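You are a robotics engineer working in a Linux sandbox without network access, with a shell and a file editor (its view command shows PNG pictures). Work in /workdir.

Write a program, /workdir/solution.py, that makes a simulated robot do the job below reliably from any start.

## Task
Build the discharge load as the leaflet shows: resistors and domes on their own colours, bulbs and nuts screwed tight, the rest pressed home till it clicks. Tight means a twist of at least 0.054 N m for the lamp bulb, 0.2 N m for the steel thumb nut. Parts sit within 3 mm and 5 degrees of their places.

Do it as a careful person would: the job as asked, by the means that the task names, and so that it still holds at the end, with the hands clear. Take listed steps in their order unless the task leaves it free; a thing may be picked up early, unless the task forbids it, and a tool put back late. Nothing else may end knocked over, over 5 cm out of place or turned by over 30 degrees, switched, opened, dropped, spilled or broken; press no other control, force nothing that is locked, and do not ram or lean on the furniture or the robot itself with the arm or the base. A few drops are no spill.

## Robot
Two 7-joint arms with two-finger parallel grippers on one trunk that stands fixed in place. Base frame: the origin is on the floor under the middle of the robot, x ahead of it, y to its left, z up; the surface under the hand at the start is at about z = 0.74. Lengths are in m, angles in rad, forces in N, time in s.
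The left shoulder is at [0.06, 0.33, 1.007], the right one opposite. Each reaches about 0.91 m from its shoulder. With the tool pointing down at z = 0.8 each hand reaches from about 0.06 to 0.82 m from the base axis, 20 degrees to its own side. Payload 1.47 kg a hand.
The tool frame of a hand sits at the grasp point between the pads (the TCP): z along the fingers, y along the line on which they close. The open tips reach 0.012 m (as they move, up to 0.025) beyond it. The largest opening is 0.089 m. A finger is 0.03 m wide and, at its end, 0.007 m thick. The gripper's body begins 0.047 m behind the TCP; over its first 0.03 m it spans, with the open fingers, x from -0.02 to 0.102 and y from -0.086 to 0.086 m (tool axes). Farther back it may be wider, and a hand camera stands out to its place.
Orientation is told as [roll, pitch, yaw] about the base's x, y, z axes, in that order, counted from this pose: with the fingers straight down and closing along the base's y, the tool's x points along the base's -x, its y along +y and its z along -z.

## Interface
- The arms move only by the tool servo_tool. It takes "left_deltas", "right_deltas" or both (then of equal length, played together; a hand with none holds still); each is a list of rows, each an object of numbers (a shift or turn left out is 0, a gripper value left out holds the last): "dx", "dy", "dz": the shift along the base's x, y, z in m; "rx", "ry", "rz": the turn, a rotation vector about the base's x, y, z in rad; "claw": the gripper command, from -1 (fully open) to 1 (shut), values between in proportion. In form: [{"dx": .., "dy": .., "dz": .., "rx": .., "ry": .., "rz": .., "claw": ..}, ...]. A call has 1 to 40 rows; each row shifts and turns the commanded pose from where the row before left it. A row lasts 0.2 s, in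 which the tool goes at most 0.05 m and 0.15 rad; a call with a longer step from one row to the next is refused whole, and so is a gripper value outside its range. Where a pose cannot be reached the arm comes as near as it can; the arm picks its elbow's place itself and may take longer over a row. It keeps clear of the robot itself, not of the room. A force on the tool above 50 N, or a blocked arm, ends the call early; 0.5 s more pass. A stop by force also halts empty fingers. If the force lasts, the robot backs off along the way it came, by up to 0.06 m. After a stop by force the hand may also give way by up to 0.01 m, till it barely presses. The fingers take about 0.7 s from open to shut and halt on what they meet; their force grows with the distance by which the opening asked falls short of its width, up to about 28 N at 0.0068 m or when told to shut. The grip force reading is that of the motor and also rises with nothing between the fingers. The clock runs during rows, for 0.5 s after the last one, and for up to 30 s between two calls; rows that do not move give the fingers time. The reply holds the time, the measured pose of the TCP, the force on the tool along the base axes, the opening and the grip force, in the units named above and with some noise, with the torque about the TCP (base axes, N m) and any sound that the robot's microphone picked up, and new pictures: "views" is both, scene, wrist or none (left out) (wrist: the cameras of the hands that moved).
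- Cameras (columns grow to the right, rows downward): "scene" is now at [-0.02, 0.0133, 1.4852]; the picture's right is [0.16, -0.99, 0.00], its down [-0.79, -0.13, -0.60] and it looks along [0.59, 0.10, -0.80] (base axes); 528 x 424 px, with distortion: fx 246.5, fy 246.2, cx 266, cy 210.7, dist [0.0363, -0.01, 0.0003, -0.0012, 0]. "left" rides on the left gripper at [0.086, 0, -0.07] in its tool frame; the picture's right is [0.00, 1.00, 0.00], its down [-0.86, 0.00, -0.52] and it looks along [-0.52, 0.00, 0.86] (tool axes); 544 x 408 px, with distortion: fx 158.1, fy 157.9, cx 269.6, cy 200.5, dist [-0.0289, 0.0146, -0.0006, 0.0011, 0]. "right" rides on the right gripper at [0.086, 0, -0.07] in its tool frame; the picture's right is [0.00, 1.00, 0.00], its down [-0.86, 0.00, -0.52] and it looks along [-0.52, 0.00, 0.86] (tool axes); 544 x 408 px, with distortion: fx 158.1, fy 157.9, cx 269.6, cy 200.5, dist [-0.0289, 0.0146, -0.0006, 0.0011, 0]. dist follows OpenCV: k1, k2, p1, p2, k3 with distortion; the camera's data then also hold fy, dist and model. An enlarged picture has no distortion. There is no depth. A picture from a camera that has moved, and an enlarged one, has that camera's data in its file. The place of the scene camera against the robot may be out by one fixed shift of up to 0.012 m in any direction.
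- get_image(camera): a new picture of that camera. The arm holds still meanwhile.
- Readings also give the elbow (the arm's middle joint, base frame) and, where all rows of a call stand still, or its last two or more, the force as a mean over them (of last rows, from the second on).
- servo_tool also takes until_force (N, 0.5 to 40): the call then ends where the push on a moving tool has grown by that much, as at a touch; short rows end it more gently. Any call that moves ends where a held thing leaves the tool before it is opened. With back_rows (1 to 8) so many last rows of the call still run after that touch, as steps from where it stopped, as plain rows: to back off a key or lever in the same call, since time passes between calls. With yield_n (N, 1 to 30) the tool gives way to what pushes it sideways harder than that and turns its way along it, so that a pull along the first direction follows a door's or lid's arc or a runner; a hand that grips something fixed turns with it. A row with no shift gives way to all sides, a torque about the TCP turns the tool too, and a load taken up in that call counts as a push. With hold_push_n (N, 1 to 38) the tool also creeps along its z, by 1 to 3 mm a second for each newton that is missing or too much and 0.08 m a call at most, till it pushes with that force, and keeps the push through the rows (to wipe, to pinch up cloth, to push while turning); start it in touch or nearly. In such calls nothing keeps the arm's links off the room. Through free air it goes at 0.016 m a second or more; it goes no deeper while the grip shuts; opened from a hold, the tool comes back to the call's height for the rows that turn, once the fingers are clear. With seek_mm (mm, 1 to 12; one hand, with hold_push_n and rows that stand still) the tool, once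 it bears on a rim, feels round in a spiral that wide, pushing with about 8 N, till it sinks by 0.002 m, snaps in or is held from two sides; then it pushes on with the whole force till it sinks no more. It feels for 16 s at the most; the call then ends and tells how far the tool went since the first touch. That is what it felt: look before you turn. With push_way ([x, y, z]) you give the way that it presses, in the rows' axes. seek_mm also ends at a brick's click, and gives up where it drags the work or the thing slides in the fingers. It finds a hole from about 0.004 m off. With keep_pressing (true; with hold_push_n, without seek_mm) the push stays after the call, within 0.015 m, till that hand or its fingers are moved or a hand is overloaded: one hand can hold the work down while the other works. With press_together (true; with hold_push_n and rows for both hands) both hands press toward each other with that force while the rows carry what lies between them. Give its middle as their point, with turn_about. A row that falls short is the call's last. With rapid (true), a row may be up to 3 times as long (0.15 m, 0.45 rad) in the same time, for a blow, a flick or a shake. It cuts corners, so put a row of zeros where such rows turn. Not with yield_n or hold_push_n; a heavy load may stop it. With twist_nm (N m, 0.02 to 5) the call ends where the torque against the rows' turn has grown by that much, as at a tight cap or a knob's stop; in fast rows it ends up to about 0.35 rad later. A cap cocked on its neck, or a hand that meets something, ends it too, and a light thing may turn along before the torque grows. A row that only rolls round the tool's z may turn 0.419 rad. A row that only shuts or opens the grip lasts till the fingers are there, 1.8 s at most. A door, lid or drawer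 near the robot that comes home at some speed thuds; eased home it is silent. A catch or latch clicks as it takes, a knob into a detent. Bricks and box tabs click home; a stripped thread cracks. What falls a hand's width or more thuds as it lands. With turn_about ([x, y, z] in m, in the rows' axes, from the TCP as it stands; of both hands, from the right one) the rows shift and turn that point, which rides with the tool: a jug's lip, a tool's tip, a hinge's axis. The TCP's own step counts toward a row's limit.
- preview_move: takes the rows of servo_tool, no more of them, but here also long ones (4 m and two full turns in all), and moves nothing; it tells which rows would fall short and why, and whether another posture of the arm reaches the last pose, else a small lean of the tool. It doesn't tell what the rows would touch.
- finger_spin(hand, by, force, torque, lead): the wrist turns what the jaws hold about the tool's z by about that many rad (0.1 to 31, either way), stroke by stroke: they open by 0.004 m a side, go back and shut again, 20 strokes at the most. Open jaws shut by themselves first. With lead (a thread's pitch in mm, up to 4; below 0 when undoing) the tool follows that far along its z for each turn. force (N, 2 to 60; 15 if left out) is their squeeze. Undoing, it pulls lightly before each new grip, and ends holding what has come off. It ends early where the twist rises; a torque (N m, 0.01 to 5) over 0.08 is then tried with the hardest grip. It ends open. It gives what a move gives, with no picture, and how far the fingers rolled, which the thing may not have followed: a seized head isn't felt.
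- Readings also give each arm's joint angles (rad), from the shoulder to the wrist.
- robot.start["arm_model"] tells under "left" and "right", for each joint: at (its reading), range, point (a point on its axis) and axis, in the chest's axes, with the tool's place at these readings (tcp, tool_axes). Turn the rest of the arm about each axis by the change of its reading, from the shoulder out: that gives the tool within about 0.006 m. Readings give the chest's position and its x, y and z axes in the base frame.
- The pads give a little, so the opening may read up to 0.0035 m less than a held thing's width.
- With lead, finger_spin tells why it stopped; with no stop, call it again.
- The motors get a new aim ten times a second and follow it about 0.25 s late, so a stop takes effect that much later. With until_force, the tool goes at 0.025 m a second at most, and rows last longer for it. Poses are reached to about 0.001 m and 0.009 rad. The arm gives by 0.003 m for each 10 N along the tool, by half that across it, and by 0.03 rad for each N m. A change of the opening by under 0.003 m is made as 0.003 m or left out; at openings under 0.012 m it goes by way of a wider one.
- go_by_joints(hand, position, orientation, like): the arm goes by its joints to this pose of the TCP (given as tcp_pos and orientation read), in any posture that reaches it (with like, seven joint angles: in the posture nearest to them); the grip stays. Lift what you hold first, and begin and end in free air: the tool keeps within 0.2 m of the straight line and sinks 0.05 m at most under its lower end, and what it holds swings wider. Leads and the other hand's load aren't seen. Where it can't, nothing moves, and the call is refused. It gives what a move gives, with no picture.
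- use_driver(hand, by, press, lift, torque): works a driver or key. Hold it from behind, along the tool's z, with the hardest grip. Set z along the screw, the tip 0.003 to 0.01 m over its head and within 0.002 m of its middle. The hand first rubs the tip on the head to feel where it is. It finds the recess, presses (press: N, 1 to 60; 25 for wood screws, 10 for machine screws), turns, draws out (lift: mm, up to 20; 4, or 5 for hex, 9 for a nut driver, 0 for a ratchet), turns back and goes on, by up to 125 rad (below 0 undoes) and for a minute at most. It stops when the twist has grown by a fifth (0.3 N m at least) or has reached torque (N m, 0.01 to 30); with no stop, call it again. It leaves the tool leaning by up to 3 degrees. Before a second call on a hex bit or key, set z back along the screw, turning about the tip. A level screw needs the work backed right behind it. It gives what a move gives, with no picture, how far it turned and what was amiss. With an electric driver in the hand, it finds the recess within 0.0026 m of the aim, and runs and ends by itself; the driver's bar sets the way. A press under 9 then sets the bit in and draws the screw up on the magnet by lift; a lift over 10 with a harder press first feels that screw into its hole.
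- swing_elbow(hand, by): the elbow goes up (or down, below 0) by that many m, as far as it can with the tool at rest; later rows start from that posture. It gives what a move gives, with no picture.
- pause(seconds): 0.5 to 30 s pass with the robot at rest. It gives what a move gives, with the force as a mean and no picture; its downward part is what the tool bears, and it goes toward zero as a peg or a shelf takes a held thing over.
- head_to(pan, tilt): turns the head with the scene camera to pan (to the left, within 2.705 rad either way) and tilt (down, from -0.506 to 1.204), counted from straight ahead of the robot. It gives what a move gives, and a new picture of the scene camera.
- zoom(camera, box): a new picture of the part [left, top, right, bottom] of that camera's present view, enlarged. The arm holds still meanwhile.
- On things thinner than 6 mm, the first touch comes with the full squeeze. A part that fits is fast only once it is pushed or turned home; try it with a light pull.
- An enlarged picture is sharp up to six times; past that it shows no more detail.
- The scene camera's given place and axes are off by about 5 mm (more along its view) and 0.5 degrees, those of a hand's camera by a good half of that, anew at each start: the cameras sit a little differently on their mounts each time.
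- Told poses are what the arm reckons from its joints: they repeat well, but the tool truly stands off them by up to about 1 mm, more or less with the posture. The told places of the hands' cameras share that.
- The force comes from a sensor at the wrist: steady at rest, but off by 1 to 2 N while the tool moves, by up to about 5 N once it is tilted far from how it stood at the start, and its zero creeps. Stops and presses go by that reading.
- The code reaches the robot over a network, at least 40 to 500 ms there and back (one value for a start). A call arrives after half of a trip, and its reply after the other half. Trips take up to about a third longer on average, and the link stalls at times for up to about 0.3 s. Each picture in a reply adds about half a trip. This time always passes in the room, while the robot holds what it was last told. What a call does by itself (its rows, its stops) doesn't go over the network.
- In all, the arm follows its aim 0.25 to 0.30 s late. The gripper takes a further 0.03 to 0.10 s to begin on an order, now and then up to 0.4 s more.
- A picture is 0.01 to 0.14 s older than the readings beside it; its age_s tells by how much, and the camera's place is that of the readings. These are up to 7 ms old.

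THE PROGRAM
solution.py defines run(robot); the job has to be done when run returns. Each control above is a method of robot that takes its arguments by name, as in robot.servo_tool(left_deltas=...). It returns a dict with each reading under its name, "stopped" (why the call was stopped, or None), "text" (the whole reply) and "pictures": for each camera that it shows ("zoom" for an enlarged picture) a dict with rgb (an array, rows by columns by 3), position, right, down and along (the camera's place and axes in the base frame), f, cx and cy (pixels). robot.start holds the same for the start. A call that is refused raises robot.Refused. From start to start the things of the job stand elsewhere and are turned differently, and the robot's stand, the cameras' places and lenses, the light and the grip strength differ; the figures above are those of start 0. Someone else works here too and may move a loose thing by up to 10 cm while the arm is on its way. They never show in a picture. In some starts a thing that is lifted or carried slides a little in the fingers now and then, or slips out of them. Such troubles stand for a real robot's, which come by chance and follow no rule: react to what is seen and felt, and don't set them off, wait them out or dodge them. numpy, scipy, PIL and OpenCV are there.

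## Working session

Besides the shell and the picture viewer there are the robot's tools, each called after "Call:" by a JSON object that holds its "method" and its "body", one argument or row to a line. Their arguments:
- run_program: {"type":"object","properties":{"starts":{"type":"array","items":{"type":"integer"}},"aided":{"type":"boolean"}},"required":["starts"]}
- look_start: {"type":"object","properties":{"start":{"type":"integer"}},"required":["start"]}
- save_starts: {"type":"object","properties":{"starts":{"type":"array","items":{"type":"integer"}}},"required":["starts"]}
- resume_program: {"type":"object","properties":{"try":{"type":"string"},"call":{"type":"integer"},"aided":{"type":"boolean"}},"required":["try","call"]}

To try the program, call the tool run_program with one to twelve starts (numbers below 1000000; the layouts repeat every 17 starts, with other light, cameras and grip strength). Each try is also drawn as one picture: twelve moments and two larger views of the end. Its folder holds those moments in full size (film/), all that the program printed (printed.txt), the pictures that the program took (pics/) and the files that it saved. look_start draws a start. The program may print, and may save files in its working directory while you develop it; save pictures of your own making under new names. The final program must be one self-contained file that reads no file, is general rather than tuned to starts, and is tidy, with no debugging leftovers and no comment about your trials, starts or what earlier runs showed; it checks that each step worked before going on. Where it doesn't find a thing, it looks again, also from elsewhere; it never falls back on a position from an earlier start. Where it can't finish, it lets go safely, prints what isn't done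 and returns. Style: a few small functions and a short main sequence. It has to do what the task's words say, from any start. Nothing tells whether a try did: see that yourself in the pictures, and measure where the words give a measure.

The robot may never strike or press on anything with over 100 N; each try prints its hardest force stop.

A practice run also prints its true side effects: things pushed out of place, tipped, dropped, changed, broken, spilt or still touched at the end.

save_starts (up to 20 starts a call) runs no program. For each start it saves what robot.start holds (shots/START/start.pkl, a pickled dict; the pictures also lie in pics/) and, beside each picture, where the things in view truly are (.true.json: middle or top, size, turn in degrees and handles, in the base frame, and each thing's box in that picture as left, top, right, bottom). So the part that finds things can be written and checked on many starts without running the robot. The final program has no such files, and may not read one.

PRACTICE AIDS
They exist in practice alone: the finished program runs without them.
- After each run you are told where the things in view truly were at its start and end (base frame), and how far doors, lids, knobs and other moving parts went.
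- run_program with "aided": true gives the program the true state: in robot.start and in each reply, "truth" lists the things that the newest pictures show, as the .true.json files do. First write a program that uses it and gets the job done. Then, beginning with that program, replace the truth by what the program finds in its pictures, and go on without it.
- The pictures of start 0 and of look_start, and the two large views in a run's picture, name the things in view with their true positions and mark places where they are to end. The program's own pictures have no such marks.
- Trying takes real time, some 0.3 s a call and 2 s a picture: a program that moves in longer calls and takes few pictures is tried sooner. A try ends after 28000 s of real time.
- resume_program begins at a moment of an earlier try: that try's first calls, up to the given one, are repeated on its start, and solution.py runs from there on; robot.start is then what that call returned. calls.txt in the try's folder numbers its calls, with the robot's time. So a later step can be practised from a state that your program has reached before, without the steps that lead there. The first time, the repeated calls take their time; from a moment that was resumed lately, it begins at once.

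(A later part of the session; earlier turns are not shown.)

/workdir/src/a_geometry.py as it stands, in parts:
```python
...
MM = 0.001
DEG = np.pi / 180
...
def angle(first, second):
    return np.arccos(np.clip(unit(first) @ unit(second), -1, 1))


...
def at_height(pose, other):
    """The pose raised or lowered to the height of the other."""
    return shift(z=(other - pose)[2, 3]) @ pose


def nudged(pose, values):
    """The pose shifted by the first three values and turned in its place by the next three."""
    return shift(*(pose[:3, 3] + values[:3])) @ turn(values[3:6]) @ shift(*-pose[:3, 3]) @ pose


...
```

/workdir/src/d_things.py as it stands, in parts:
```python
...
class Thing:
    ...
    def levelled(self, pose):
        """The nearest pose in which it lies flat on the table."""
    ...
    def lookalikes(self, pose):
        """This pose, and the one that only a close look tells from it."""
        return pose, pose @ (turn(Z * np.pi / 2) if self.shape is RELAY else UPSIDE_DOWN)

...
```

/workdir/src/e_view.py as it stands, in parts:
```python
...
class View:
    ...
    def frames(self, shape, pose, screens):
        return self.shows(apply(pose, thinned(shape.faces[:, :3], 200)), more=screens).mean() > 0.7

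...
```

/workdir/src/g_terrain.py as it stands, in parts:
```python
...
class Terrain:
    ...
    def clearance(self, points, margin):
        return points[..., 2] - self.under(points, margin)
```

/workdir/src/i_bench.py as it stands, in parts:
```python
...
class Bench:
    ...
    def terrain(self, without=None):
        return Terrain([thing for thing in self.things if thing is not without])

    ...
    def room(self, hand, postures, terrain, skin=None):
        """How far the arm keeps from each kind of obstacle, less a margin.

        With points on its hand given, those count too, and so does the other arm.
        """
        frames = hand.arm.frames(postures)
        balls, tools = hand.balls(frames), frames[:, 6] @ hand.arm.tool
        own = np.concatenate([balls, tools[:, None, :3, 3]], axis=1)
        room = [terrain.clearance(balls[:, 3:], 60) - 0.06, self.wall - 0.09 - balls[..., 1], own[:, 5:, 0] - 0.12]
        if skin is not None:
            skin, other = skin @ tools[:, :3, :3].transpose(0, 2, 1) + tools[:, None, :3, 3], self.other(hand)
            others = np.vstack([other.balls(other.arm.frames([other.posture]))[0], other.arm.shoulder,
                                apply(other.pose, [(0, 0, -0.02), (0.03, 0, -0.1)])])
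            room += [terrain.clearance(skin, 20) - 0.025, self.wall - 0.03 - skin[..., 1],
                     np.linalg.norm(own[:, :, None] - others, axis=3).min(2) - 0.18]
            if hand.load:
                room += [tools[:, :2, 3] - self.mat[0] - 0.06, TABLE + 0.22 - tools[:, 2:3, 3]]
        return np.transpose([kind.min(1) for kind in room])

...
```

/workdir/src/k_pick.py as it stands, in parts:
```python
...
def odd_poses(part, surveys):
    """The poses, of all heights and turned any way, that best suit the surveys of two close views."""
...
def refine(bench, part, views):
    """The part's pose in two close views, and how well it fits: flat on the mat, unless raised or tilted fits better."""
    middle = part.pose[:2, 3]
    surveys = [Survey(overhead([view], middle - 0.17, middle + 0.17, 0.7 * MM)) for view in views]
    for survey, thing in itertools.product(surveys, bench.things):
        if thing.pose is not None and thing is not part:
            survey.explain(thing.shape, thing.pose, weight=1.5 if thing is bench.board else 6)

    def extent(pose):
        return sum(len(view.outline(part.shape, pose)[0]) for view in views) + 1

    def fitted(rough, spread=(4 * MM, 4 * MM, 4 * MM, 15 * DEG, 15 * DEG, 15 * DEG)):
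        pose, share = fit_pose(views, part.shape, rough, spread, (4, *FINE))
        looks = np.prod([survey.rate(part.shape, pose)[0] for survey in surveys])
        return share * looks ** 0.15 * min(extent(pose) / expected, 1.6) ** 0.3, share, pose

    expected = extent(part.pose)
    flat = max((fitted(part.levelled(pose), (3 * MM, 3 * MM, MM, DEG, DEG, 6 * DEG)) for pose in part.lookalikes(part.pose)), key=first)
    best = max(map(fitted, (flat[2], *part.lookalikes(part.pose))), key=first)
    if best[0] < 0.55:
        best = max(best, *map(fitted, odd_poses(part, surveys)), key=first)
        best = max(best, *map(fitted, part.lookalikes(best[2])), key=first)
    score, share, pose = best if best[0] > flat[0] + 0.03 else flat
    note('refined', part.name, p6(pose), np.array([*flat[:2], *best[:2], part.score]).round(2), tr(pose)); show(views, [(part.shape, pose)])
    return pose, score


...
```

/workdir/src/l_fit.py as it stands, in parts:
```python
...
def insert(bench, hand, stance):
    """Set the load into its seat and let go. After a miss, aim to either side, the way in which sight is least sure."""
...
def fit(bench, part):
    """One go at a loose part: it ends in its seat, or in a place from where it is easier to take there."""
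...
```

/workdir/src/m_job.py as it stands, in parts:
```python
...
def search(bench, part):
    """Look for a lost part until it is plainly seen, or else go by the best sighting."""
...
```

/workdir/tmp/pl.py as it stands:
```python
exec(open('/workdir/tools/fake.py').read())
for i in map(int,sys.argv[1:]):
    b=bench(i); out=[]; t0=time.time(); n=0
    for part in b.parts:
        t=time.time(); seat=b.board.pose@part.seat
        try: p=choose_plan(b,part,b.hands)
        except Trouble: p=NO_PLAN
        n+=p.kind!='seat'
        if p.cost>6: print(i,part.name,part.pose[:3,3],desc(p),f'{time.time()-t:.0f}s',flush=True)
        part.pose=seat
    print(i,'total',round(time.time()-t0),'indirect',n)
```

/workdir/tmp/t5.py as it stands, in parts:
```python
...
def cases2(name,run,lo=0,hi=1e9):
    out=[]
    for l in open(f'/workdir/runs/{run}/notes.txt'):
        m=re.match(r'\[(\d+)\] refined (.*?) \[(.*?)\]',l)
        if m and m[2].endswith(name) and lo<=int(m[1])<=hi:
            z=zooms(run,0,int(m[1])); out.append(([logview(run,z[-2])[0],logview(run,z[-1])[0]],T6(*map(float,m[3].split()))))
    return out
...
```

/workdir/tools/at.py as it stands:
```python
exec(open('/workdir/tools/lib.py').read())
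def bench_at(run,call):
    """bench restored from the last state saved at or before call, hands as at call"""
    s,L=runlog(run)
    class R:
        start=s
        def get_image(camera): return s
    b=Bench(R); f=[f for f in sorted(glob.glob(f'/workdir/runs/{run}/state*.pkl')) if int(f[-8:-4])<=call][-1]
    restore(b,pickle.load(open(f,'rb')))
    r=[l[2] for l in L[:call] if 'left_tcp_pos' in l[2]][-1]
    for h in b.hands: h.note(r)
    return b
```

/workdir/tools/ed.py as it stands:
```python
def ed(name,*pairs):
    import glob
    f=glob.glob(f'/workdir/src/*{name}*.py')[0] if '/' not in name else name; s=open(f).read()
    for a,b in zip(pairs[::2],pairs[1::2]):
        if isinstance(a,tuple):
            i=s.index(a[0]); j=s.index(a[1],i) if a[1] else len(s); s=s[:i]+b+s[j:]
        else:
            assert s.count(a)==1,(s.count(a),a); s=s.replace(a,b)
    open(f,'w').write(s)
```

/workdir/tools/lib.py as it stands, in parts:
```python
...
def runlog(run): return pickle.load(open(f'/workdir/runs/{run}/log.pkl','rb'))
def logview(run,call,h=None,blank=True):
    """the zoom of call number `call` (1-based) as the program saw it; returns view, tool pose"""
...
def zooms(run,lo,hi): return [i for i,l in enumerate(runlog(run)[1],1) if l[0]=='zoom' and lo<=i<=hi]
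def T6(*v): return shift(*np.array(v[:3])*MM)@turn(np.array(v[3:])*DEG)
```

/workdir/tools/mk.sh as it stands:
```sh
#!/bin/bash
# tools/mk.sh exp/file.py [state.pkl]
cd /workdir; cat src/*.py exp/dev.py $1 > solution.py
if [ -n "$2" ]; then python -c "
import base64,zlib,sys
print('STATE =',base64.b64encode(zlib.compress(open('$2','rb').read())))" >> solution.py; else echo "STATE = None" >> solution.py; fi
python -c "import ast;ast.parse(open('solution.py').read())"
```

View /workdir/runs/027_start72/film.png

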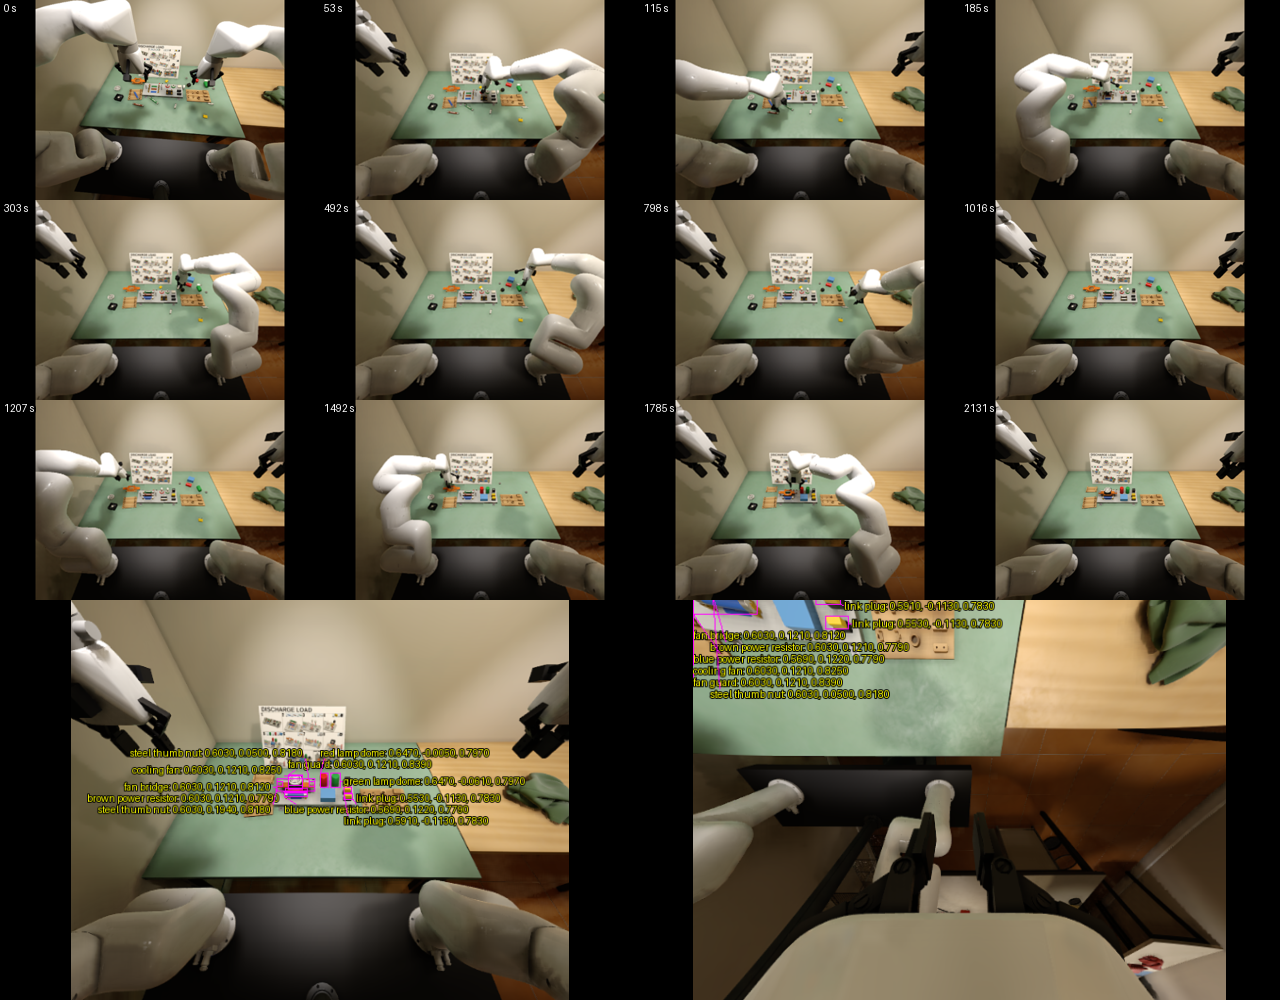

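```bash
cd /workdir && cat > tmp/e.py <<'E'
import sys; sys.path.insert(0,'tools')
from ed import ed
ed('i_bench',
'''        frames = hand.arm.frames(postures)
        balls, tools = hand.balls(frames), frames[:, 6] @ hand.arm.tool
        own = np.concatenate([balls, tools[:, None, :3, 3]], axis=1)
        room = [terrain.clearance(balls[:, 3:], 60) - 0.06, self.wall - 0.09 - balls[..., 1], own[:, 5:, 0] - 0.12]
        if skin is not None:
            skin, other = skin @ tools[:, :3, :3].transpose(0, 2, 1) + tools[:, None, :3, 3], self.other(hand)
''','''        frames, other = hand.arm.frames(postures), self.other(hand)
        balls, tools = hand.balls(frames), frames[:, 6] @ hand.arm.tool
        own = np.concatenate([balls, tools[:, None, :3, 3]], axis=1)
        room = [terrain.clearance(balls[:, 3:], 60) - 0.06, self.wall - 0.09 - balls[..., 1], own[:, 5:, 0] - 0.12,
                np.linalg.norm(balls - other.arm.shoulder, axis=2) - 0.18]
        if skin is not None:
            skin = skin @ tools[:, :3, :3].transpose(0, 2, 1) + tools[:, None, :3, 3]
''')
ed('k_pick',
('    expected = extent(part.pose)','    note(\'refined\''),
'''    def level(rough, lift):
        return fitted(rough, (3 * MM, 3 * MM, lift, DEG, DEG, 6 * DEG))

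    expected = extent(part.pose)
    flat = max((level(part.levelled(pose), MM) for pose in part.lookalikes(part.pose)), key=first)
    best = max(map(fitted, (flat[2], *part.lookalikes(part.pose))), key=first)
    if best[0] < 0.55:
        best = max(best, *map(fitted, odd_poses(part, surveys)), key=first)
        best = max(best, *map(fitted, part.lookalikes(best[2])), key=first)
    raised = level(at_height(part.levelled(best[2]), best[2]), 3 * MM)
    _, score, pose = max(((fit[0] + favour, fit[0], fit[2]) for fit, favour in ((flat, 0.03), (raised, 0.015), (best, 0))), key=first)
''',
"np.array([*flat[:2], *best[:2], part.score])","np.array([*flat[:2], *best[:2], part.score, raised[0]])")
E
python tmp/e.py; cat > tmp/rr.py <<'E'
exec(open('/workdir/tools/at.py').read())
import re
show=lambda *a:None; tr=lambda p:''
def note(*a): print('   new',a[2].round(1),a[3])
for run,call in [a.split(':') for a in sys.argv[1:]]:
    call=int(call); lines=open(f'runs/{run}/notes.txt').read().split('\n')
    k=[i for i,l in enumerate(lines) if l.startswith(f'[{call}] refined')][0]; print(lines[k])
    j=max(i for i in range(k) if '=====' in lines[i]); idx=int(lines[j].split()[-1]); c0=int(lines[j][1:].split(']')[0])
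    b=bench_at(run,c0); part=b.parts[idx]; zs=zooms(run,c0+1,call)
    zs=[z for z in zs if runlog(run)[1][z-1][1]['camera']!='scene']
    firstref=min(int(l[1:].split(']')[0]) for l in lines[j:k+1] if 'refined' in l)
    za=zs[zs.index(firstref)-1]
    T=T6(*map(float,re.search(r'\[([^\]]*)\] \[',lines[k][6:])[1].split()))
    part.pose=nudged(T,(0.001,-0.001,0.001,0,0,0.03))
    p,s=refine(b,part,[logview(run,za)[0],logview(run,call)[0]]); print('   tilt',round(angle(p[:3,2],Z)/DEG))
E
grep -l "^\[464\] refined link" runs/02[17]*/notes.txt; grep -l "^\[843\] refined thumb" runs/02[17]*/notes.txt;  grep -l "^\[530\] refined red" runs/02[17]*/notes.txt; python tmp/rr.py 027_start71:490 027_start70:383 027_start71:523
```

```text
runs/021_start52/notes.txt
runs/021_start52/notes.txt
runs/021_start52/notes.txt
[490] refined link plug [ 510.6 -316.   753.8 -116.5   35.1  103.5] [0.34 0.4  0.59 0.68 0.67] TRUE k plug d=[-0.6  1.   0.2] tilt 90 yaw -122.0 own 97
   new [ 510.2 -315.8  753.8 -108.9   31.6  109.5] [0.35 0.4  0.6  0.68 0.   0.63]
   tilt 90
[383] refined link plug [ 623.3 -266.8  749.1  115.3   11.4 -127.1] [0.47 0.53 0.56 0.62 0.77] TRUE k plug d=[-0.3  0.8  0.9] tilt 87 yaw -77.0 own 84
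   new [ 623.3 -267.   749.5  110.2   -0.3 -118.6] [0.48 0.53 0.73 0.79 0.   0.55]
   tilt 84
[523] refined link plug [ 571.5 -146.5  782.4 -178.   -26.6   -0.2] [0.09 0.43 0.47 0.62 0.67] TRUE k plug d=[-0.5  0.5 -0.4] tilt 180 yaw 106.0 own 180
   new [ 571.5 -146.5  782.4  178.    26.6    0.2] [0.14 0.3  0.41 0.62 0.   0.41]
   tilt 180
```

```bash
cd /workdir && python tmp/rr.py 021_start52:464 021_start52:530; for i in 4 3; do python tmp/pl.py $i 2>&1 | tail -22 | cut -c1-200; done; tools/mk.sh exp/full.py
```

```text
[464] refined link plug [ 629.7 -296.1  753.9  118.8   21.6 -113.2] [0.34 0.42 0.71 0.79 0.78] TRUE k plug d=[-1.7  0.1  0.1] tilt 90 yaw -70.0 own 93
   new [ 629.7 -296.1  753.9  118.9   21.6 -113.1] [0.33 0.41 0.7  0.79 0.   0.67]
   tilt 93
[530] refined red dome [427.   24.1 760.7   3.2 -87.3  -2.5] [0.59 0.64 0.71 0.76 0.87] TRUE p dome d=[ 2.  -2.1 -1.7] tilt 90 yaw 90.0 own 87
   new [427.   24.  760.7   7.2 -87.2  -6.8] [0.64 0.68 0.71 0.76 0.   0.67]
   tilt 87
4 bulb [ 0.66 -0.17  0.75] aside 7.3 r w22+12.2 tilt 0/0 skew 0.00 hold [-14.   7.  16.] 11s
4 link plug [ 0.36 -0.32  0.75] seat 6.1 l w32+3.0 tilt -23/68 skew 0.00 hold [-11.   0.  31.] 1s
4 total 40 indirect 3
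3 green resistor [0.55 0.21 0.75] seat 6.9 l w18+3.0 tilt -17/-8 skew -0.26 hold [12. -0. 23.] 6s
3 bulb [ 0.7  -0.07  0.75] seat 6.5 l w22+3.0 tilt 38/-52 skew -0.00 hold [-4.  0. 25.] 5s
3 fuse [ 0.5  -0.18  0.75] seat 6.1 l w14+3.0 tilt -23/-23 skew 0.00 hold [ 4.  0. 23.] 7s
3 link plug [ 0.45 -0.47  0.75] seat 6.1 r w32+3.0 tilt 45/-45 skew 0.00 hold [-2.  0. 33.] 1s
3 total 39 indirect 2
```

Call:
{"method": "run_program", "body": {
  "starts": [74,76,79,80,82,83],
  "aided": true
}}

```text
start 74: the program ran to its end; ended at 1983 s after 1232 calls; force stops 0; side effects: none; picture: runs/028_start74/film.png
truly, at the start (base frame, m): fan bridge middle [0.78, 0.227, 0.761], turned -79.0 degrees; green power resistor middle [0.468, 0.139, 0.749], turned 58.0 degrees; brown power resistor middle [0.426, 0.371, 0.749], turned 130.0 degrees; blue power resistor middle [0.446, 0.293, 0.749], turned 180.0 degrees; cooling fan middle [0.478, 0.508, 0.752], turned -56.0 degrees; fan guard middle [0.556, 0.388, 0.748], turned 7.0 degrees; cartridge fuse middle [0.488, -0.42, 0.747], turned 119.0 degrees; lamp bulb middle [0.518, -0.499, 0.751], turned -15.0 degrees; red lamp dome middle [0.771, -0.443, 0.758], turned 0.0 degrees; link plug middle [0.659, -0.54, 0.746], turned 80.0 degrees; steel thumb nut middle [0.708, -0.051, 0.746], turned 171.0 degrees; cartridge fuse middle [0.698, -0.307, 0.747], turned 107.0 degrees; lamp bulb middle [0.526, -0.336, 0.759], turned -4.0 degrees; green lamp dome middle [0.688, -0.444, 0.758], turned -90.0 degrees; link plug middle [0.881, -0.4, 0.746], turned -22.0 degrees; steel thumb nut middle [0.742, -0.375, 0.746], turned -9.0 degrees
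truly, at the end (base frame, m): fan bridge middle [0.78, 0.227, 0.761], turned -79.0 degrees; green power resistor middle [0.637, 0.071, 0.779], turned -90.0 degrees; brown power resistor middle [0.603, 0.071, 0.779], turned 90.0 degrees; blue power resistor middle [0.569, 0.071, 0.779], turned 90.0 degrees; cooling fan middle [0.478, 0.508, 0.752], turned -56.0 degrees; fan guard middle [0.556, 0.388, 0.748], turned 7.0 degrees; cartridge fuse middle [0.584, -0.075, 0.78], turned 90.0 degrees; lamp bulb middle [0.647, -0.055, 0.794], turned -162.0 degrees; red lamp dome middle [0.771, -0.443, 0.758], turned 0.0 degrees; link plug middle [0.553, -0.163, 0.783], turned 90.0 degrees; steel thumb nut middle [0.708, -0.051, 0.746], turned 171.0 degrees; cartridge fuse middle [0.554, -0.075, 0.78], turned 90.0 degrees; lamp bulb middle [0.647, -0.111, 0.794], turned -56.0 degrees; green lamp dome middle [0.688, -0.444, 0.758], turned -90.0 degrees; link plug middle [0.881, -0.4, 0.746], turned -22.0 degrees; steel thumb nut middle [0.742, -0.375, 0.746], turned -9.0 degrees
Stopped (link plug: the fingers cannot get at it). Not fitted: link plug, red dome, green dome, fuse cover, fan bridge, thumb nut, thumb nut, fan, fan guard

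start 76: the program ran to its end; ended at 2021 s after 788 calls; force stops 1, the hardest at 50 N; side effects: none; picture: runs/028_start76/film.png
truly, at the start (base frame, m): fan bridge middle [0.713, 0.275, 0.761], turned -97.0 degrees; green power resistor middle [0.453, 0.006, 0.749], turned -139.0 degrees; brown power resistor middle [0.487, 0.147, 0.749], turned 92.0 degrees; blue power resistor middle [0.558, 0.301, 0.761], turned -80.0 degrees; cooling fan middle [0.555, 0.48, 0.752], turned -56.0 degrees; fan guard middle [0.656, 0.459, 0.748], turned -60.0 degrees; cartridge fuse middle [0.426, -0.11, 0.747], turned -7.0 degrees; lamp bulb middle [0.764, -0.211, 0.751], turned 93.0 degrees; red lamp dome middle [0.447, -0.291, 0.758], turned -85.0 degrees; link plug middle [0.838, -0.425, 0.746], turned -89.0 degrees; steel thumb nut middle [0.493, -0.089, 0.746], turned -98.0 degrees; cartridge fuse middle [0.682, -0.271, 0.747], turned 132.0 degrees; lamp bulb middle [0.576, -0.474, 0.751], turned -121.0 degrees; green lamp dome middle [0.913, -0.223, 0.758], turned 14.0 degrees; link plug middle [0.695, -0.177, 0.746], turned 35.0 degrees; steel thumb nut middle [0.731, -0.335, 0.746], turned -118.0 degrees
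truly, at the end (base frame, m): fan bridge middle [0.603, 0.121, 0.812], turned -90.0 degrees; green power resistor middle [0.637, 0.122, 0.779], turned 90.0 degrees; brown power resistor middle [0.603, 0.121, 0.779], turned 90.0 degrees; blue power resistor middle [0.569, 0.122, 0.779], turned -90.0 degrees; cooling fan middle [0.603, 0.121, 0.825], turned -90.0 degrees; fan guard middle [0.603, 0.121, 0.839], turned -96.0 degrees; cartridge fuse middle [0.584, -0.025, 0.78], turned -90.0 degrees; red lamp dome middle [0.647, -0.005, 0.797], turned -165.0 degrees; link plug middle [0.553, -0.113, 0.783], turned 90.0 degrees; steel thumb nut middle [0.603, 0.05, 0.818], turned -80.0 degrees; cartridge fuse middle [0.554, -0.025, 0.781], turned 90.0 degrees; lamp bulb middle [0.647, -0.005, 0.794], turned -87.0 degrees; green lamp dome middle [0.647, -0.061, 0.797], turned -76.0 degrees; link plug middle [0.591, -0.113, 0.783], turned 90.0 degrees; steel thumb nut middle [0.603, 0.194, 0.818], turned -85.0 degrees; plug-in relay middle [0.647, -0.119, 0.784], turned -90.0 degrees

start 79: the program ran to its end; ended at 11 s after 14 calls; force stops 0; side effects: none; picture: runs/028_start79/film.png
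truly, at the start (base frame, m): fan bridge middle [0.689, 0.409, 0.761], turned -98.0 degrees; green power resistor middle [0.465, 0.213, 0.749], turned 5.0 degrees; brown power resistor middle [0.436, 0.515, 0.749], turned 171.0 degrees; blue power resistor middle [0.596, 0.583, 0.749], turned -18.0 degrees; cooling fan middle [0.584, 0.485, 0.752], turned -71.0 degrees; fan guard middle [0.343, 0.408, 0.748], turned -43.0 degrees; cartridge fuse middle [0.455, 0.055, 0.747], turned -121.0 degrees; lamp bulb middle [0.488, -0.344, 0.751], turned -134.0 degrees; red lamp dome middle [0.89, -0.162, 0.758], turned 2.0 degrees; link plug middle [0.389, -0.206, 0.746], turned 156.0 degrees; steel thumb nut middle [0.703, -0.293, 0.746], turned 85.0 degrees; cartridge fuse middle [0.447, -0.123, 0.747], turned -138.0 degrees; lamp bulb middle [0.651, -0.44, 0.751], turned 133.0 degrees; green lamp dome middle [0.532, -0.408, 0.758], turned -14.0 degrees; link plug middle [0.738, -0.391, 0.746], turned 176.0 degrees; steel thumb nut middle [0.877, -0.273, 0.746], turned -165.0 degrees
truly, at the end (base frame, m): fan bridge middle [0.689, 0.409, 0.761], turned -98.0 degrees; green power resistor middle [0.465, 0.213, 0.749], turned 5.0 degrees; brown power resistor middle [0.436, 0.515, 0.749], turned 171.0 degrees; blue power resistor middle [0.596, 0.583, 0.749], turned -18.0 degrees; cooling fan middle [0.584, 0.485, 0.752], turned -71.0 degrees; fan guard middle [0.343, 0.408, 0.748], turned -43.0 degrees; cartridge fuse middle [0.455, 0.055, 0.747], turned -121.0 degrees; lamp bulb middle [0.488, -0.344, 0.751], turned -134.0 degrees; red lamp dome middle [0.89, -0.162, 0.758], turned 2.0 degrees; link plug middle [0.389, -0.206, 0.746], turned 156.0 degrees; steel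 thumb nut middle [0.703, -0.293, 0.746], turned 85.0 degrees; cartridge fuse middle [0.447, -0.123, 0.747], turned -138.0 degrees; lamp bulb middle [0.651, -0.44, 0.751], turned 133.0 degrees; green lamp dome middle [0.532, -0.408, 0.758], turned -14.0 degrees; link plug middle [0.738, -0.391, 0.746], turned 176.0 degrees; plug-in relay middle [0.77, -0.327, 0.754], turned 136.0 degrees
Stopped (the board is not to be seen). Not fitted: green resistor, brown resistor, blue resistor, bulb, bulb, fuse, fuse, relay, link plug, link plug, red dome, green dome, fuse cover, fan bridge, thumb nut, thumb nut, fan, fan guard

start 80: the program ran to its end; ended at 2079 s after 816 calls; force stops 0; side effects: none; picture: runs/028_start80/film.png
truly, at the start (base frame, m): fan bridge middle [0.696, 0.336, 0.761], turned -94.0 degrees; green power resistor middle [0.434, 0.219, 0.749], turned -16.0 degrees; brown power resistor middle [0.439, 0.029, 0.749], turned 169.0 degrees; blue power resistor middle [0.477, 0.087, 0.749], turned -19.0 degrees; cooling fan middle [0.344, 0.385, 0.752], turned 44.0 degrees; fan guard middle [0.789, 0.483, 0.748], turned -105.0 degrees; cartridge fuse middle [0.429, -0.018, 0.747], turned -21.0 degrees; lamp bulb middle [0.687, -0.228, 0.751], turned -65.0 degrees; red lamp dome middle [0.69, -0.368, 0.769], turned -90.0 degrees; link plug middle [0.558, -0.307, 0.754], turned -32.0 degrees; steel thumb nut middle [0.815, -0.242, 0.746], turned 76.0 degrees; cartridge fuse middle [0.692, -0.417, 0.747], turned 166.0 degrees; lamp bulb middle [0.419, -0.093, 0.751], turned -95.0 degrees; green lamp dome middle [0.902, -0.315, 0.758], turned 48.0 degrees; link plug middle [0.686, -0.173, 0.746], turned -92.0 degrees;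 steel thumb nut middle [0.647, -0.468, 0.746], turned 38.0 degrees
truly, at the end (base frame, m): fan bridge middle [0.603, 0.123, 0.812], turned 90.0 degrees; green power resistor middle [0.637, 0.122, 0.779], turned 90.0 degrees; brown power resistor middle [0.603, 0.122, 0.779], turned 90.0 degrees; blue power resistor middle [0.569, 0.122, 0.779], turned -90.0 degrees; cooling fan middle [0.603, 0.123, 0.825], turned 0.0 degrees; fan guard middle [0.603, 0.123, 0.839], turned -118.0 degrees; cartridge fuse middle [0.584, -0.024, 0.78], turned -90.0 degrees; lamp bulb middle [0.647, -0.005, 0.794], turned -117.0 degrees; red lamp dome middle [0.647, -0.005, 0.797], turned -122.0 degrees; link plug middle [0.553, -0.113, 0.783], turned 90.0 degrees; steel thumb nut middle [0.603, 0.194, 0.818], turned 94.0 degrees; cartridge fuse middle [0.554, -0.024, 0.78], turned 90.0 degrees; lamp bulb middle [0.647, -0.061, 0.794], turned -146.0 degrees; green lamp dome middle [0.647, -0.061, 0.797], turned -78.0 degrees; link plug middle [0.591, -0.113, 0.783], turned 90.0 degrees; steel thumb nut middle [0.603, 0.05, 0.818], turned 1.0 degrees

start 82: the program ran to its end; ended at 1272 s after 592 calls; force stops 0; side effects: none; picture: runs/028_start82/film.png
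truly, at the start (base frame, m): fan bridge middle [0.704, 0.304, 0.761], turned -99.0 degrees; green power resistor middle [0.439, 0.22, 0.749], turned -113.0 degrees; brown power resistor middle [0.582, 0.352, 0.749], turned -177.0 degrees; blue power resistor middle [0.471, 0.469, 0.749], turned 90.0 degrees; cooling fan middle [0.431, 0.367, 0.752], turned -2.0 degrees; fan guard middle [0.643, 0.479, 0.748], turned 72.0 degrees; cartridge fuse middle [0.445, 0.043, 0.747], turned 173.0 degrees; lamp bulb middle [0.596, -0.388, 0.759], turned -99.0 degrees; red lamp dome middle [0.677, -0.232, 0.758], turned 88.0 degrees; link plug middle [0.381, -0.191, 0.746], turned 133.0 degrees; steel thumb nut middle [0.744, -0.274, 0.746], turned -149.0 degrees; cartridge fuse middle [0.894, -0.231, 0.747], turned -33.0 degrees; lamp bulb middle [0.897, -0.276, 0.751], turned -120.0 degrees; green lamp dome middle [0.67, -0.562, 0.758], turned 169.0 degrees; link plug middle [0.745, -0.432, 0.746], turned 109.0 degrees; steel thumb nut middle [0.713, -0.361, 0.746], turned -154.0 degrees
truly, at the end (base frame, m): fan bridge middle [0.704, 0.304, 0.761], turned -99.0 degrees; green power resistor middle [0.637, 0.072, 0.779], turned 90.0 degrees; brown power resistor middle [0.603, 0.071, 0.779], turned -90.0 degrees; blue power resistor middle [0.569, 0.072, 0.779], turned 90.0 degrees; cooling fan middle [0.431, 0.367, 0.752], turned -2.0 degrees; fan guard middle [0.643, 0.479, 0.748], turned 72.0 degrees; cartridge fuse middle [0.584, -0.075, 0.78], turned 90.0 degrees; lamp bulb middle [0.647, -0.111, 0.794], turned -142.0 degrees; red lamp dome middle [0.677, -0.232, 0.758], turned 88.0 degrees; link plug middle [0.381, -0.191, 0.746], turned 133.0 degrees; steel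 thumb nut middle [0.744, -0.274, 0.746], turned -149.0 degrees; cartridge fuse middle [0.893, -0.198, 0.747], turned -76.0 degrees; lamp bulb middle [0.647, -0.055, 0.794], turned -98.0 degrees; green lamp dome middle [0.67, -0.562, 0.758], turned 169.0 degrees; link plug middle [0.745, -0.432, 0.746], turned 109.0 degrees; steel thumb nut middle [0.713, -0.361, 0.746], turned -154.0 degrees
Stopped (fuse: it does not look like that part). Not fitted: fuse, relay, link plug, link plug, red dome, green dome, fuse cover, fan bridge, thumb nut, thumb nut, fan, fan guard

start 83: the program ran to its end; ended at 1896 s after 862 calls; force stops 1, the hardest at 50 N; side effects: none; picture: runs/028_start83/film.png
truly, at the start (base frame, m): fan bridge middle [0.704, 0.307, 0.761], turned -100.0 degrees; green power resistor middle [0.45, 0.113, 0.749], turned 6.0 degrees; brown power resistor middle [0.667, 0.464, 0.749], turned -170.0 degrees; blue power resistor middle [0.58, 0.233, 0.757], turned -47.0 degrees; cooling fan middle [0.525, 0.443, 0.752], turned 93.0 degrees; fan guard middle [0.348, 0.206, 0.748], turned 33.0 degrees; cartridge fuse middle [0.483, 0.064, 0.747], turned 42.0 degrees; lamp bulb middle [0.555, -0.209, 0.751], turned 91.0 degrees; red lamp dome middle [0.91, -0.258, 0.758], turned 131.0 degrees; link plug middle [0.703, -0.375, 0.746], turned -7.0 degrees; steel thumb nut middle [0.729, -0.26, 0.746], turned 89.0 degrees; cartridge fuse middle [0.436, -0.41, 0.747], turned 74.0 degrees; lamp bulb middle [0.831, -0.414, 0.751], turned 165.0 degrees; green lamp dome middle [0.76, -0.527, 0.758], turned -137.0 degrees; link plug middle [0.836, -0.323, 0.746], turned 31.0 degrees; steel thumb nut middle [0.53, -0.519, 0.746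], turned 175.0 degrees
truly, at the end (base frame, m): fan bridge middle [0.603, 0.072, 0.812], turned 90.0 degrees; green power resistor middle [0.637, 0.071, 0.779], turned -90.0 degrees; brown power resistor middle [0.603, 0.072, 0.779], turned 90.0 degrees; blue power resistor middle [0.569, 0.072, 0.779], turned -90.0 degrees; cooling fan middle [0.603, 0.072, 0.825], turned 90.0 degrees; fan guard middle [0.603, 0.072, 0.839], turned 8.0 degrees; cartridge fuse middle [0.584, -0.074, 0.781], turned 90.0 degrees; lamp bulb middle [0.647, -0.111, 0.794], turned -76.0 degrees; red lamp dome middle [0.647, -0.055, 0.797], turned -134.0 degrees; link plug middle [0.591, -0.163, 0.783], turned 90.0 degrees; steel thumb nut middle [0.603, 0.0, 0.818], turned 104.0 degrees; cartridge fuse middle [0.554, -0.074, 0.781], turned 90.0 degrees; lamp bulb middle [0.647, -0.055, 0.794], turned -122.0 degrees; green lamp dome middle [0.647, -0.111, 0.797], turned -90.0 degrees; link plug middle [0.553, -0.163, 0.783], turned 90.0 degrees; steel thumb nut middle [0.603, 0.144, 0.818], turned -108.0 degrees
```

```bash
cd /workdir && for s in 74 82; do python tools/b.py 028_start$s | cut -c1-220; done; for s in 76 80 83; do python tools/b.py 028_start$s | grep -E '!|rf|push|\[|real' | cut -c1-220; done
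```

```text
62 green resistor 0: seat1.0l R0.65/d1 seat1.1l t7.7 t7.7 t9.2 !it does not go into its seat
111 green resistor 0: seat1.5l seat1.2l R0.57/d1 seat1.6l t6.6 *snap I-1.2/0.62
141 brown resistor 1: seat1.7l R0.54/d1 seat1.8l t6.5 *snap I-1.1/0.75
173 blue resistor 2: seat1.6l R0.10/d100 !it does not look like that part
184 blue resistor 2: seat1.6l seat2.4l R0.58/d1 seat2.4l t7.6 t7. *snap I-1.2/0.68
223 bulb 3: seat4.8r R0.77/d1 seat4.9r R0.74/d1 t7.7 I7.2/0.72 sp sp sp I-1./0.85
273 bulb 4: seat6.2r R0.73/d1 seat7.0r R0.62/d1 t7.6 I7.4/0.80 sp sp sp I-0.7/0.86
321 fuse 5: seat3.2r R0.50/d0 seat3.2r t5.3 I0.2/0.71 *snap TP I-1.4/0.68
357 fuse 6: seat3.2r R0.58/d0 seat3.2r t5.7 I0.1/0.68 *snap TP I-1.5/0.68
395 relay 7: seat3.7r R0.64/d98 seat3.9r R0.71/d99 rf t9.5 sk I6.5/0.46 *snap TP I1.3/0.67
446 link plug 8: look5.1r R0.70/d1 look5.4r !the fingers cannot get at it
459 link plug 8: look5.5r R0.76/d1 look5.5r !the fingers cannot get at it
468 link plug 8: S0.28 S0.00 S0.28 S0.00 S0.30 S0.00 S0.00 S0.00 S0.00 S0.00 S0.00 S0.00 S0.00 look5.3r R0.72/d1 look6.1r !the fingers cannot get at it
538 link plug 8: S0.17 S0.00 S0.17 S0.00 S0.18 S0.00 S0.00 S0.00 S0.00 S0.00 S0.00 S0.00 S0.00 look5.6r R0.71/d1 look5.8r !the fingers cannot get at it
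609 link plug 9: aside1.2r R0.70/d1 aside0.9r
628 link plug 9: seat4.9r R0.82/d2 seat5.0r t8.4 I3.8/0.90 *snap TP I-0.3/0.91
671 link plug 8: S0.10 S0.00 S0.10 S0.00 S0.11 S0.00 S0.00 S0.00 S0.00 S0.00 S0.00 S0.00 S0.00 look5.8r R0.74/d1 look6.2r !the fingers cannot get at it
740 link plug 8: S0.06 S0.00 S0.06 S0.00 S0.06 S0.00 S0.00 S0.00 S0.00 S0.00 S0.00 S0.00 S0.00 look5.9r R0.70/d1 look5.9r !the fingers cannot get at it
811 link plug 8: S0.04 S0.00 S0.04 S0.00 S0.04 S0.00 S0.00 S0.00 S0.00 S0.00 S0.00 S0.00 S0.00 look5.3r R0.70/d1 look6.3r !the fingers cannot get at it
881 link plug 8: S0.02 S0.00 S0.02 S0.00 S0.02 S0.00 S0.00 S0.00 S0.00 S0.00 S0.00 S0.00 S0.00 look5.4r R0.74/d1 look5.6r !the fingers cannot get at it
949 link plug 8: S0.01 S0.00 S0.01 S0.00 S0.01 S0.00 S0.00 S0.00 S0.00 S0.00 S0.00 S0.00 S0.00 look5.5r R0.71/d1 look5.9r !the fingers cannot get at it
1019 link plug 8: S0.01 S0.00 S0.01 S0.00 S0.01 S0.00 S0.00 S0.00 S0.00 S0.00 S0.00 S0.00 S0.00 look5.2r R0.70/d1 look6.7r !the fingers cannot get at it
1091 link plug 8: S0.00 S0.00 S0.00 S0.00 S0.01 S0.00 S0.00 S0.00 S0.00 S0.00 S0.00 S0.00 S0.00 look5.7r R0.72/d1 look5.5r !the fingers cannot get at it
1160 link plug 8: S0.00 S0.00 S0.00 S0.00 S0.00 S0.00 S0.00 S0.00 S0.00 S0.00 S0.00 S0.00 S0.00 look5.7r R0.72/d1 look5.8r !the fingers cannot get at it
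real time 1751.2765 in calls 1329.5911

62 green resistor 0: seat1.1l R0.65/d1 seat1.2l t6. *snap I-0.7/0.64
94 brown resistor 1: seat3.4l R0.67/d1 seat3.8l t7. *snap I-0.7/0.71
126 blue resistor 2: seat1.7l R0.61/d1 seat1.8l t6.4 *snap I-0.9/0.69
157 bulb 3: aside8.8r R0.62/d1 aside7.2r R0.70/d1
184 bulb 3: seat4.8r nw R0.74/d2 seat4.7r t7.4 I7.3/0.78 sp sp sp I-1./0.87
228 bulb 4: aside2.6r R0.55/d1 aside2.7r R0.54/d2
251 bulb 4: seat4.8r R0.72/d2 seat4.8r t7.4 I7.4/0.78 sp sp sp I-0.5/0.81
291 fuse 5: seat3.2r R0.56/d1 seat3.2r t5.6 I0.6/0.71 *snap TP I-1.3/0.70
330 fuse 6: aside16.6r R0.59/d1 aside17.6r !the fingers did not get hold of 
348 fuse 6: aside18.1r R0.38/d3 look4.5r !the fingers cannot get at it
358 fuse 6: look5.6r R0.57/d1 aside22.7r R0.44/d1 !the fingers did not get hold of 
379 fuse 6: aside22.4r R0.53/d1 aside20.9r R0.54/d1 !the fingers did not get hold of 
403 fuse 6: aside19.8r nw R0.47/d1 aside24.1r !the fingers did not get hold of 
421 fuse 6: aside23.7r R0.45/d1 look5.0r !the fingers cannot get at it
435 fuse 6: look4.4r R0.49/d1 look3.6r !the fingers cannot get at it
448 fuse 6: S0.30 aside24.9l !it is no longer where it was
465 fuse 6: S0.33 look13.7l !it is no longer where it was
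483 fuse 6: S0.28 S0.00 S0.00 S0.00 S0.10 S0.00 S0.00 S0.00 S0.37 aside4.7l !it is no longer where it was
531 fuse 6: S0.29 S0.00 S0.00 S0.00 S0.12 S0.00 S0.00 S0.00 S0.34 seat5.3l R0.18/d168 !it does not look like that part
581 fuse 6: seat5.7l R0.17/d153 !it does not look like that part
real time 1240.5647 in calls 829.6808
375 link plug 8: seat6.0r R0.86/d1 seat6.7r t10. I4.6/0.87 [ the force on the tool passed its limit ] *snap TP I-0.2/0.94
real time 1736.6237 in calls 1498.3936
60 green resistor 0: seat1.1l R0.14/d65 !it does not look like that part
real time 1833.2836 in calls 1553.72
125 blue resistor 2: seat9.2l seat1.6l R0.62/d1 seat1.7l t8. t8. t9.1 !it does not go into its seat
400 relay 7: seat3.8r R0.69/d68 seat3.8r rf t9.1 sk I1./0.66 *snap TP I0.6/0.76
447 link plug 8: seat5.1r R0.72/d2 seat5.6r R0.64/d1 seat4.5r t11.2 I4.4/0.93 [ the force on the tool passed its limit ] *snap TP I-0.1/0.93
683 thumb nut 14: seat1.9r R0.08/d56 !it does not look like that part
real time 1760.7648 in calls 1465.7988
```

View /workdir/runs/028_start79/film.png

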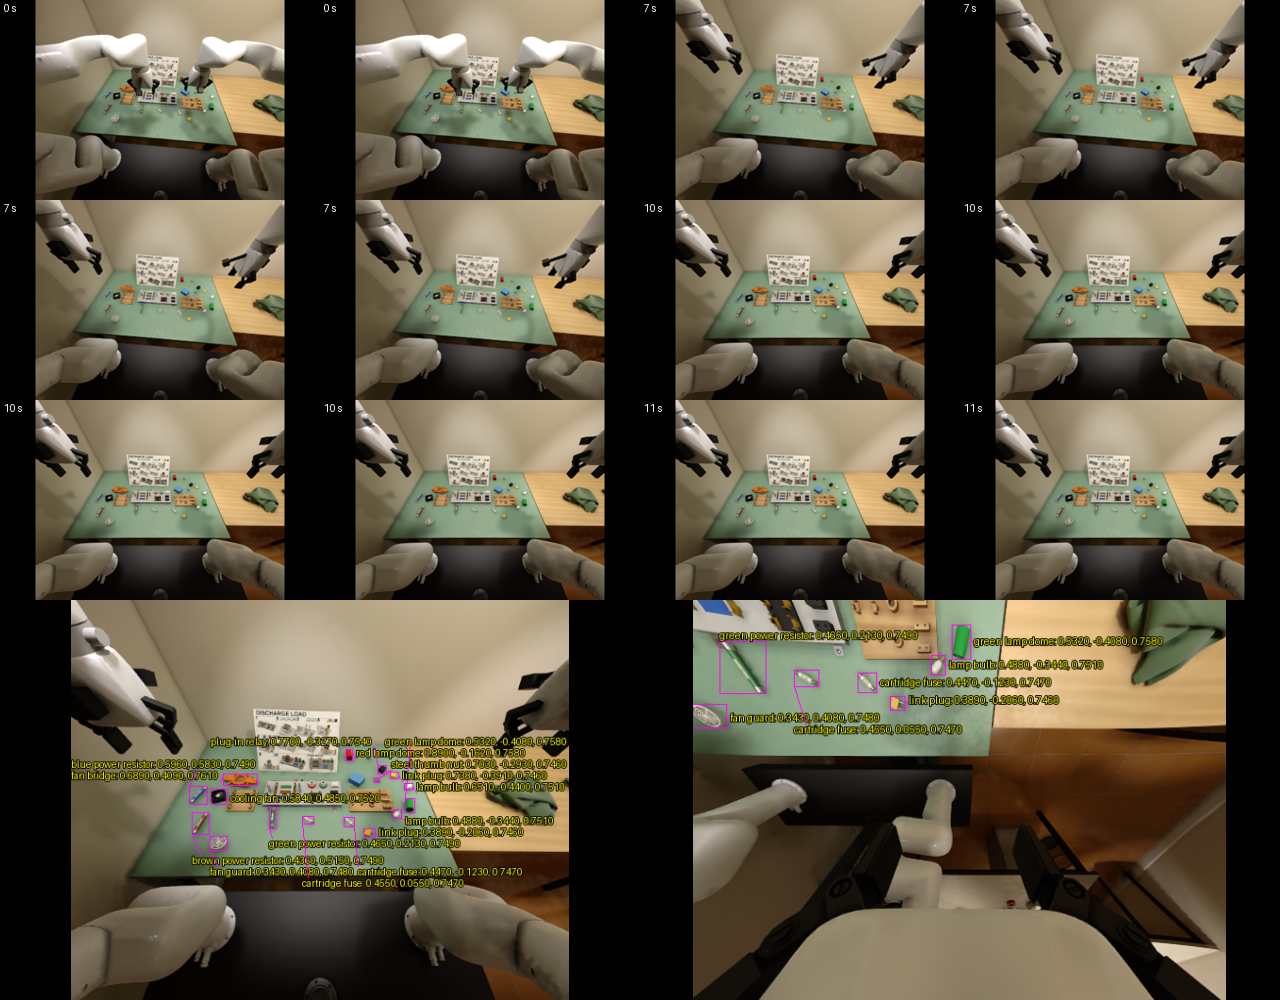

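```bash
cd /workdir && cat tmp/t2.py | head -30; cat tmp/det.py; ls runs/028_start79/pics | head -30; cat tools/cam.py | head -20
```

```text
exec(open('tools/at.py').read())
def overviews(run):
    L=runlog(run)[1]; return [i+1 for i,l in enumerate(L) if l[0]=='head_to']
def ov(run,c): return [logview(run,c+k)[0] for k in range(1,8)]
if __name__=='__main__':
  ims=[]
  for run,c in (('020_start53',880),('020_start55',1240)):
    o=overviews(run); print(o); c=max(x for x in o if x<c); b=bench_at(run,c)
    A,B=(overhead(ov(run,x),*b.mat,MM) for x in (o[1],c))
    d=np.linalg.norm(np.log(A.rgb+20)-np.log(B.rgb+20),axis=2)
    ims+=[np.uint8(np.clip(B.rgb,0,255))[...,::-1],np.uint8(np.clip(d*800,0,255))[...,None].repeat(3,2)]
  mont(ims,'tmp/a.png',2,0.8)
exec(open('/workdir/tools/lib.py').read())
import json
def runs(): return [(i,f'004_start{i}' if i<9 else f'007_start{i+17}') for i in range(17)]
sel=[int(a) for a in sys.argv[1:]]
for i,run in runs():
    if sel and i not in sel: continue
    class R:
        start=pickle.load(open(f'/workdir/shots/{i}/start.pkl','rb'))
        def get_image(camera): return R.start
    b=Bench(R); t0=time.time(); views=[vf(f) for f in sorted(glob.glob(f'/workdir/runs/{run}/pics/*_zoom.png'))]
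    b.find_fixtures(views); t1=time.time(); S=b.survey(views,*b.mat,MM); b.take_stock(S); v=S.view
    tr=json.load(open(f'/workdir/shots/{i}/pics/000_scene.true.json'))['things']; out=[]
    for th in b.things:
        if th.pose is None: out.append(f'{th.name}:NONE'); continue
        w=th.name.split()
        d=min([np.linalg.norm(np.array(t['centre'][:2])-th.pose[:2,3]) for t in tr if t['name'].endswith(w[-1]) and w[0] in t['name']] or [0])
        if d>0.052 or 0<th.score<0.45: out.append(f"{th.name}:{th.score:.2f}"+(f'(!!{d*1000:.0f})' if d>0.052 else ''))
    print(i,f'{t1-t0:.1f}s {time.time()-t1:.0f}s',b.mat[:,1],p6(inverse(b.board.pose)@b.leaflet.pose)[[0,1,5]],' '.join(out),flush=True)
    v.rgb[v.open==0]*=0.5; v.open[:]=1; v.screens=[]
    cv2.imwrite(f'/workdir/tmp/det{i}.png',draw(v,[(t.shape,t.pose) for t in b.things if t.pose is not None],1))

000_left.json
000_left.png
000_right.json
000_right.png
000_scene.json
000_scene.png
001_left.json
001_left.png
002_right.json
002_right.png
008_scene.json
008_scene.png
009_zoom.json
009_zoom.png
010_zoom.json
010_zoom.png
011_zoom.json
011_zoom.png
012_zoom.json
012_zoom.png
013_zoom.json
013_zoom.png
014_zoom.json
014_zoom.png
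015_zoom.json
015_zoom.png
import json, cv2, numpy as np, glob
def load(path):
    p=json.load(open(path.replace('.png','.json')))
    for k in ('position','right','down','along'): p[k]=np.array(p[k],float)
    p['rgb']=cv2.imread(path)[...,::-1].copy()
    return p
def proj(p,X):
    d=np.asarray(X,float)-p['position']
    z=d@p['along']; x=d@p['right']/z; y=d@p['down']/z
    if 'dist' in p:
        k1,k2,p1,p2,k3=p['dist']; r=x*x+y*y; g=1+k1*r+k2*r*r
        x,y=x*g+2*p1*x*y+p2*(r+2*x*x), y*g+p1*(r+2*y*y)+2*p2*x*y
    return np.stack([p['cx']+p['f']*x,p['cy']+p.get('fy',p['f'])*y],-1)
def ray(p,uv):
    uv=np.asarray(uv,float).reshape(-1,1,2)
    K=np.array([[p['f'],0,p['cx']],[0,p.get('fy',p['f']),p['cy']],[0,0,1]])
    n=cv2.undistortPoints(uv,K,np.array(p.get('dist',[0]*5),float)).reshape(-1,2)
    return n[:,:1]*p['right']+n[:,1:]*p['down']+p['along']
def onz(p,uv,z):
    r=ray(p,uv); return p['position']+r*((z-p['position'][2])/r[:,2])[:,None]
```

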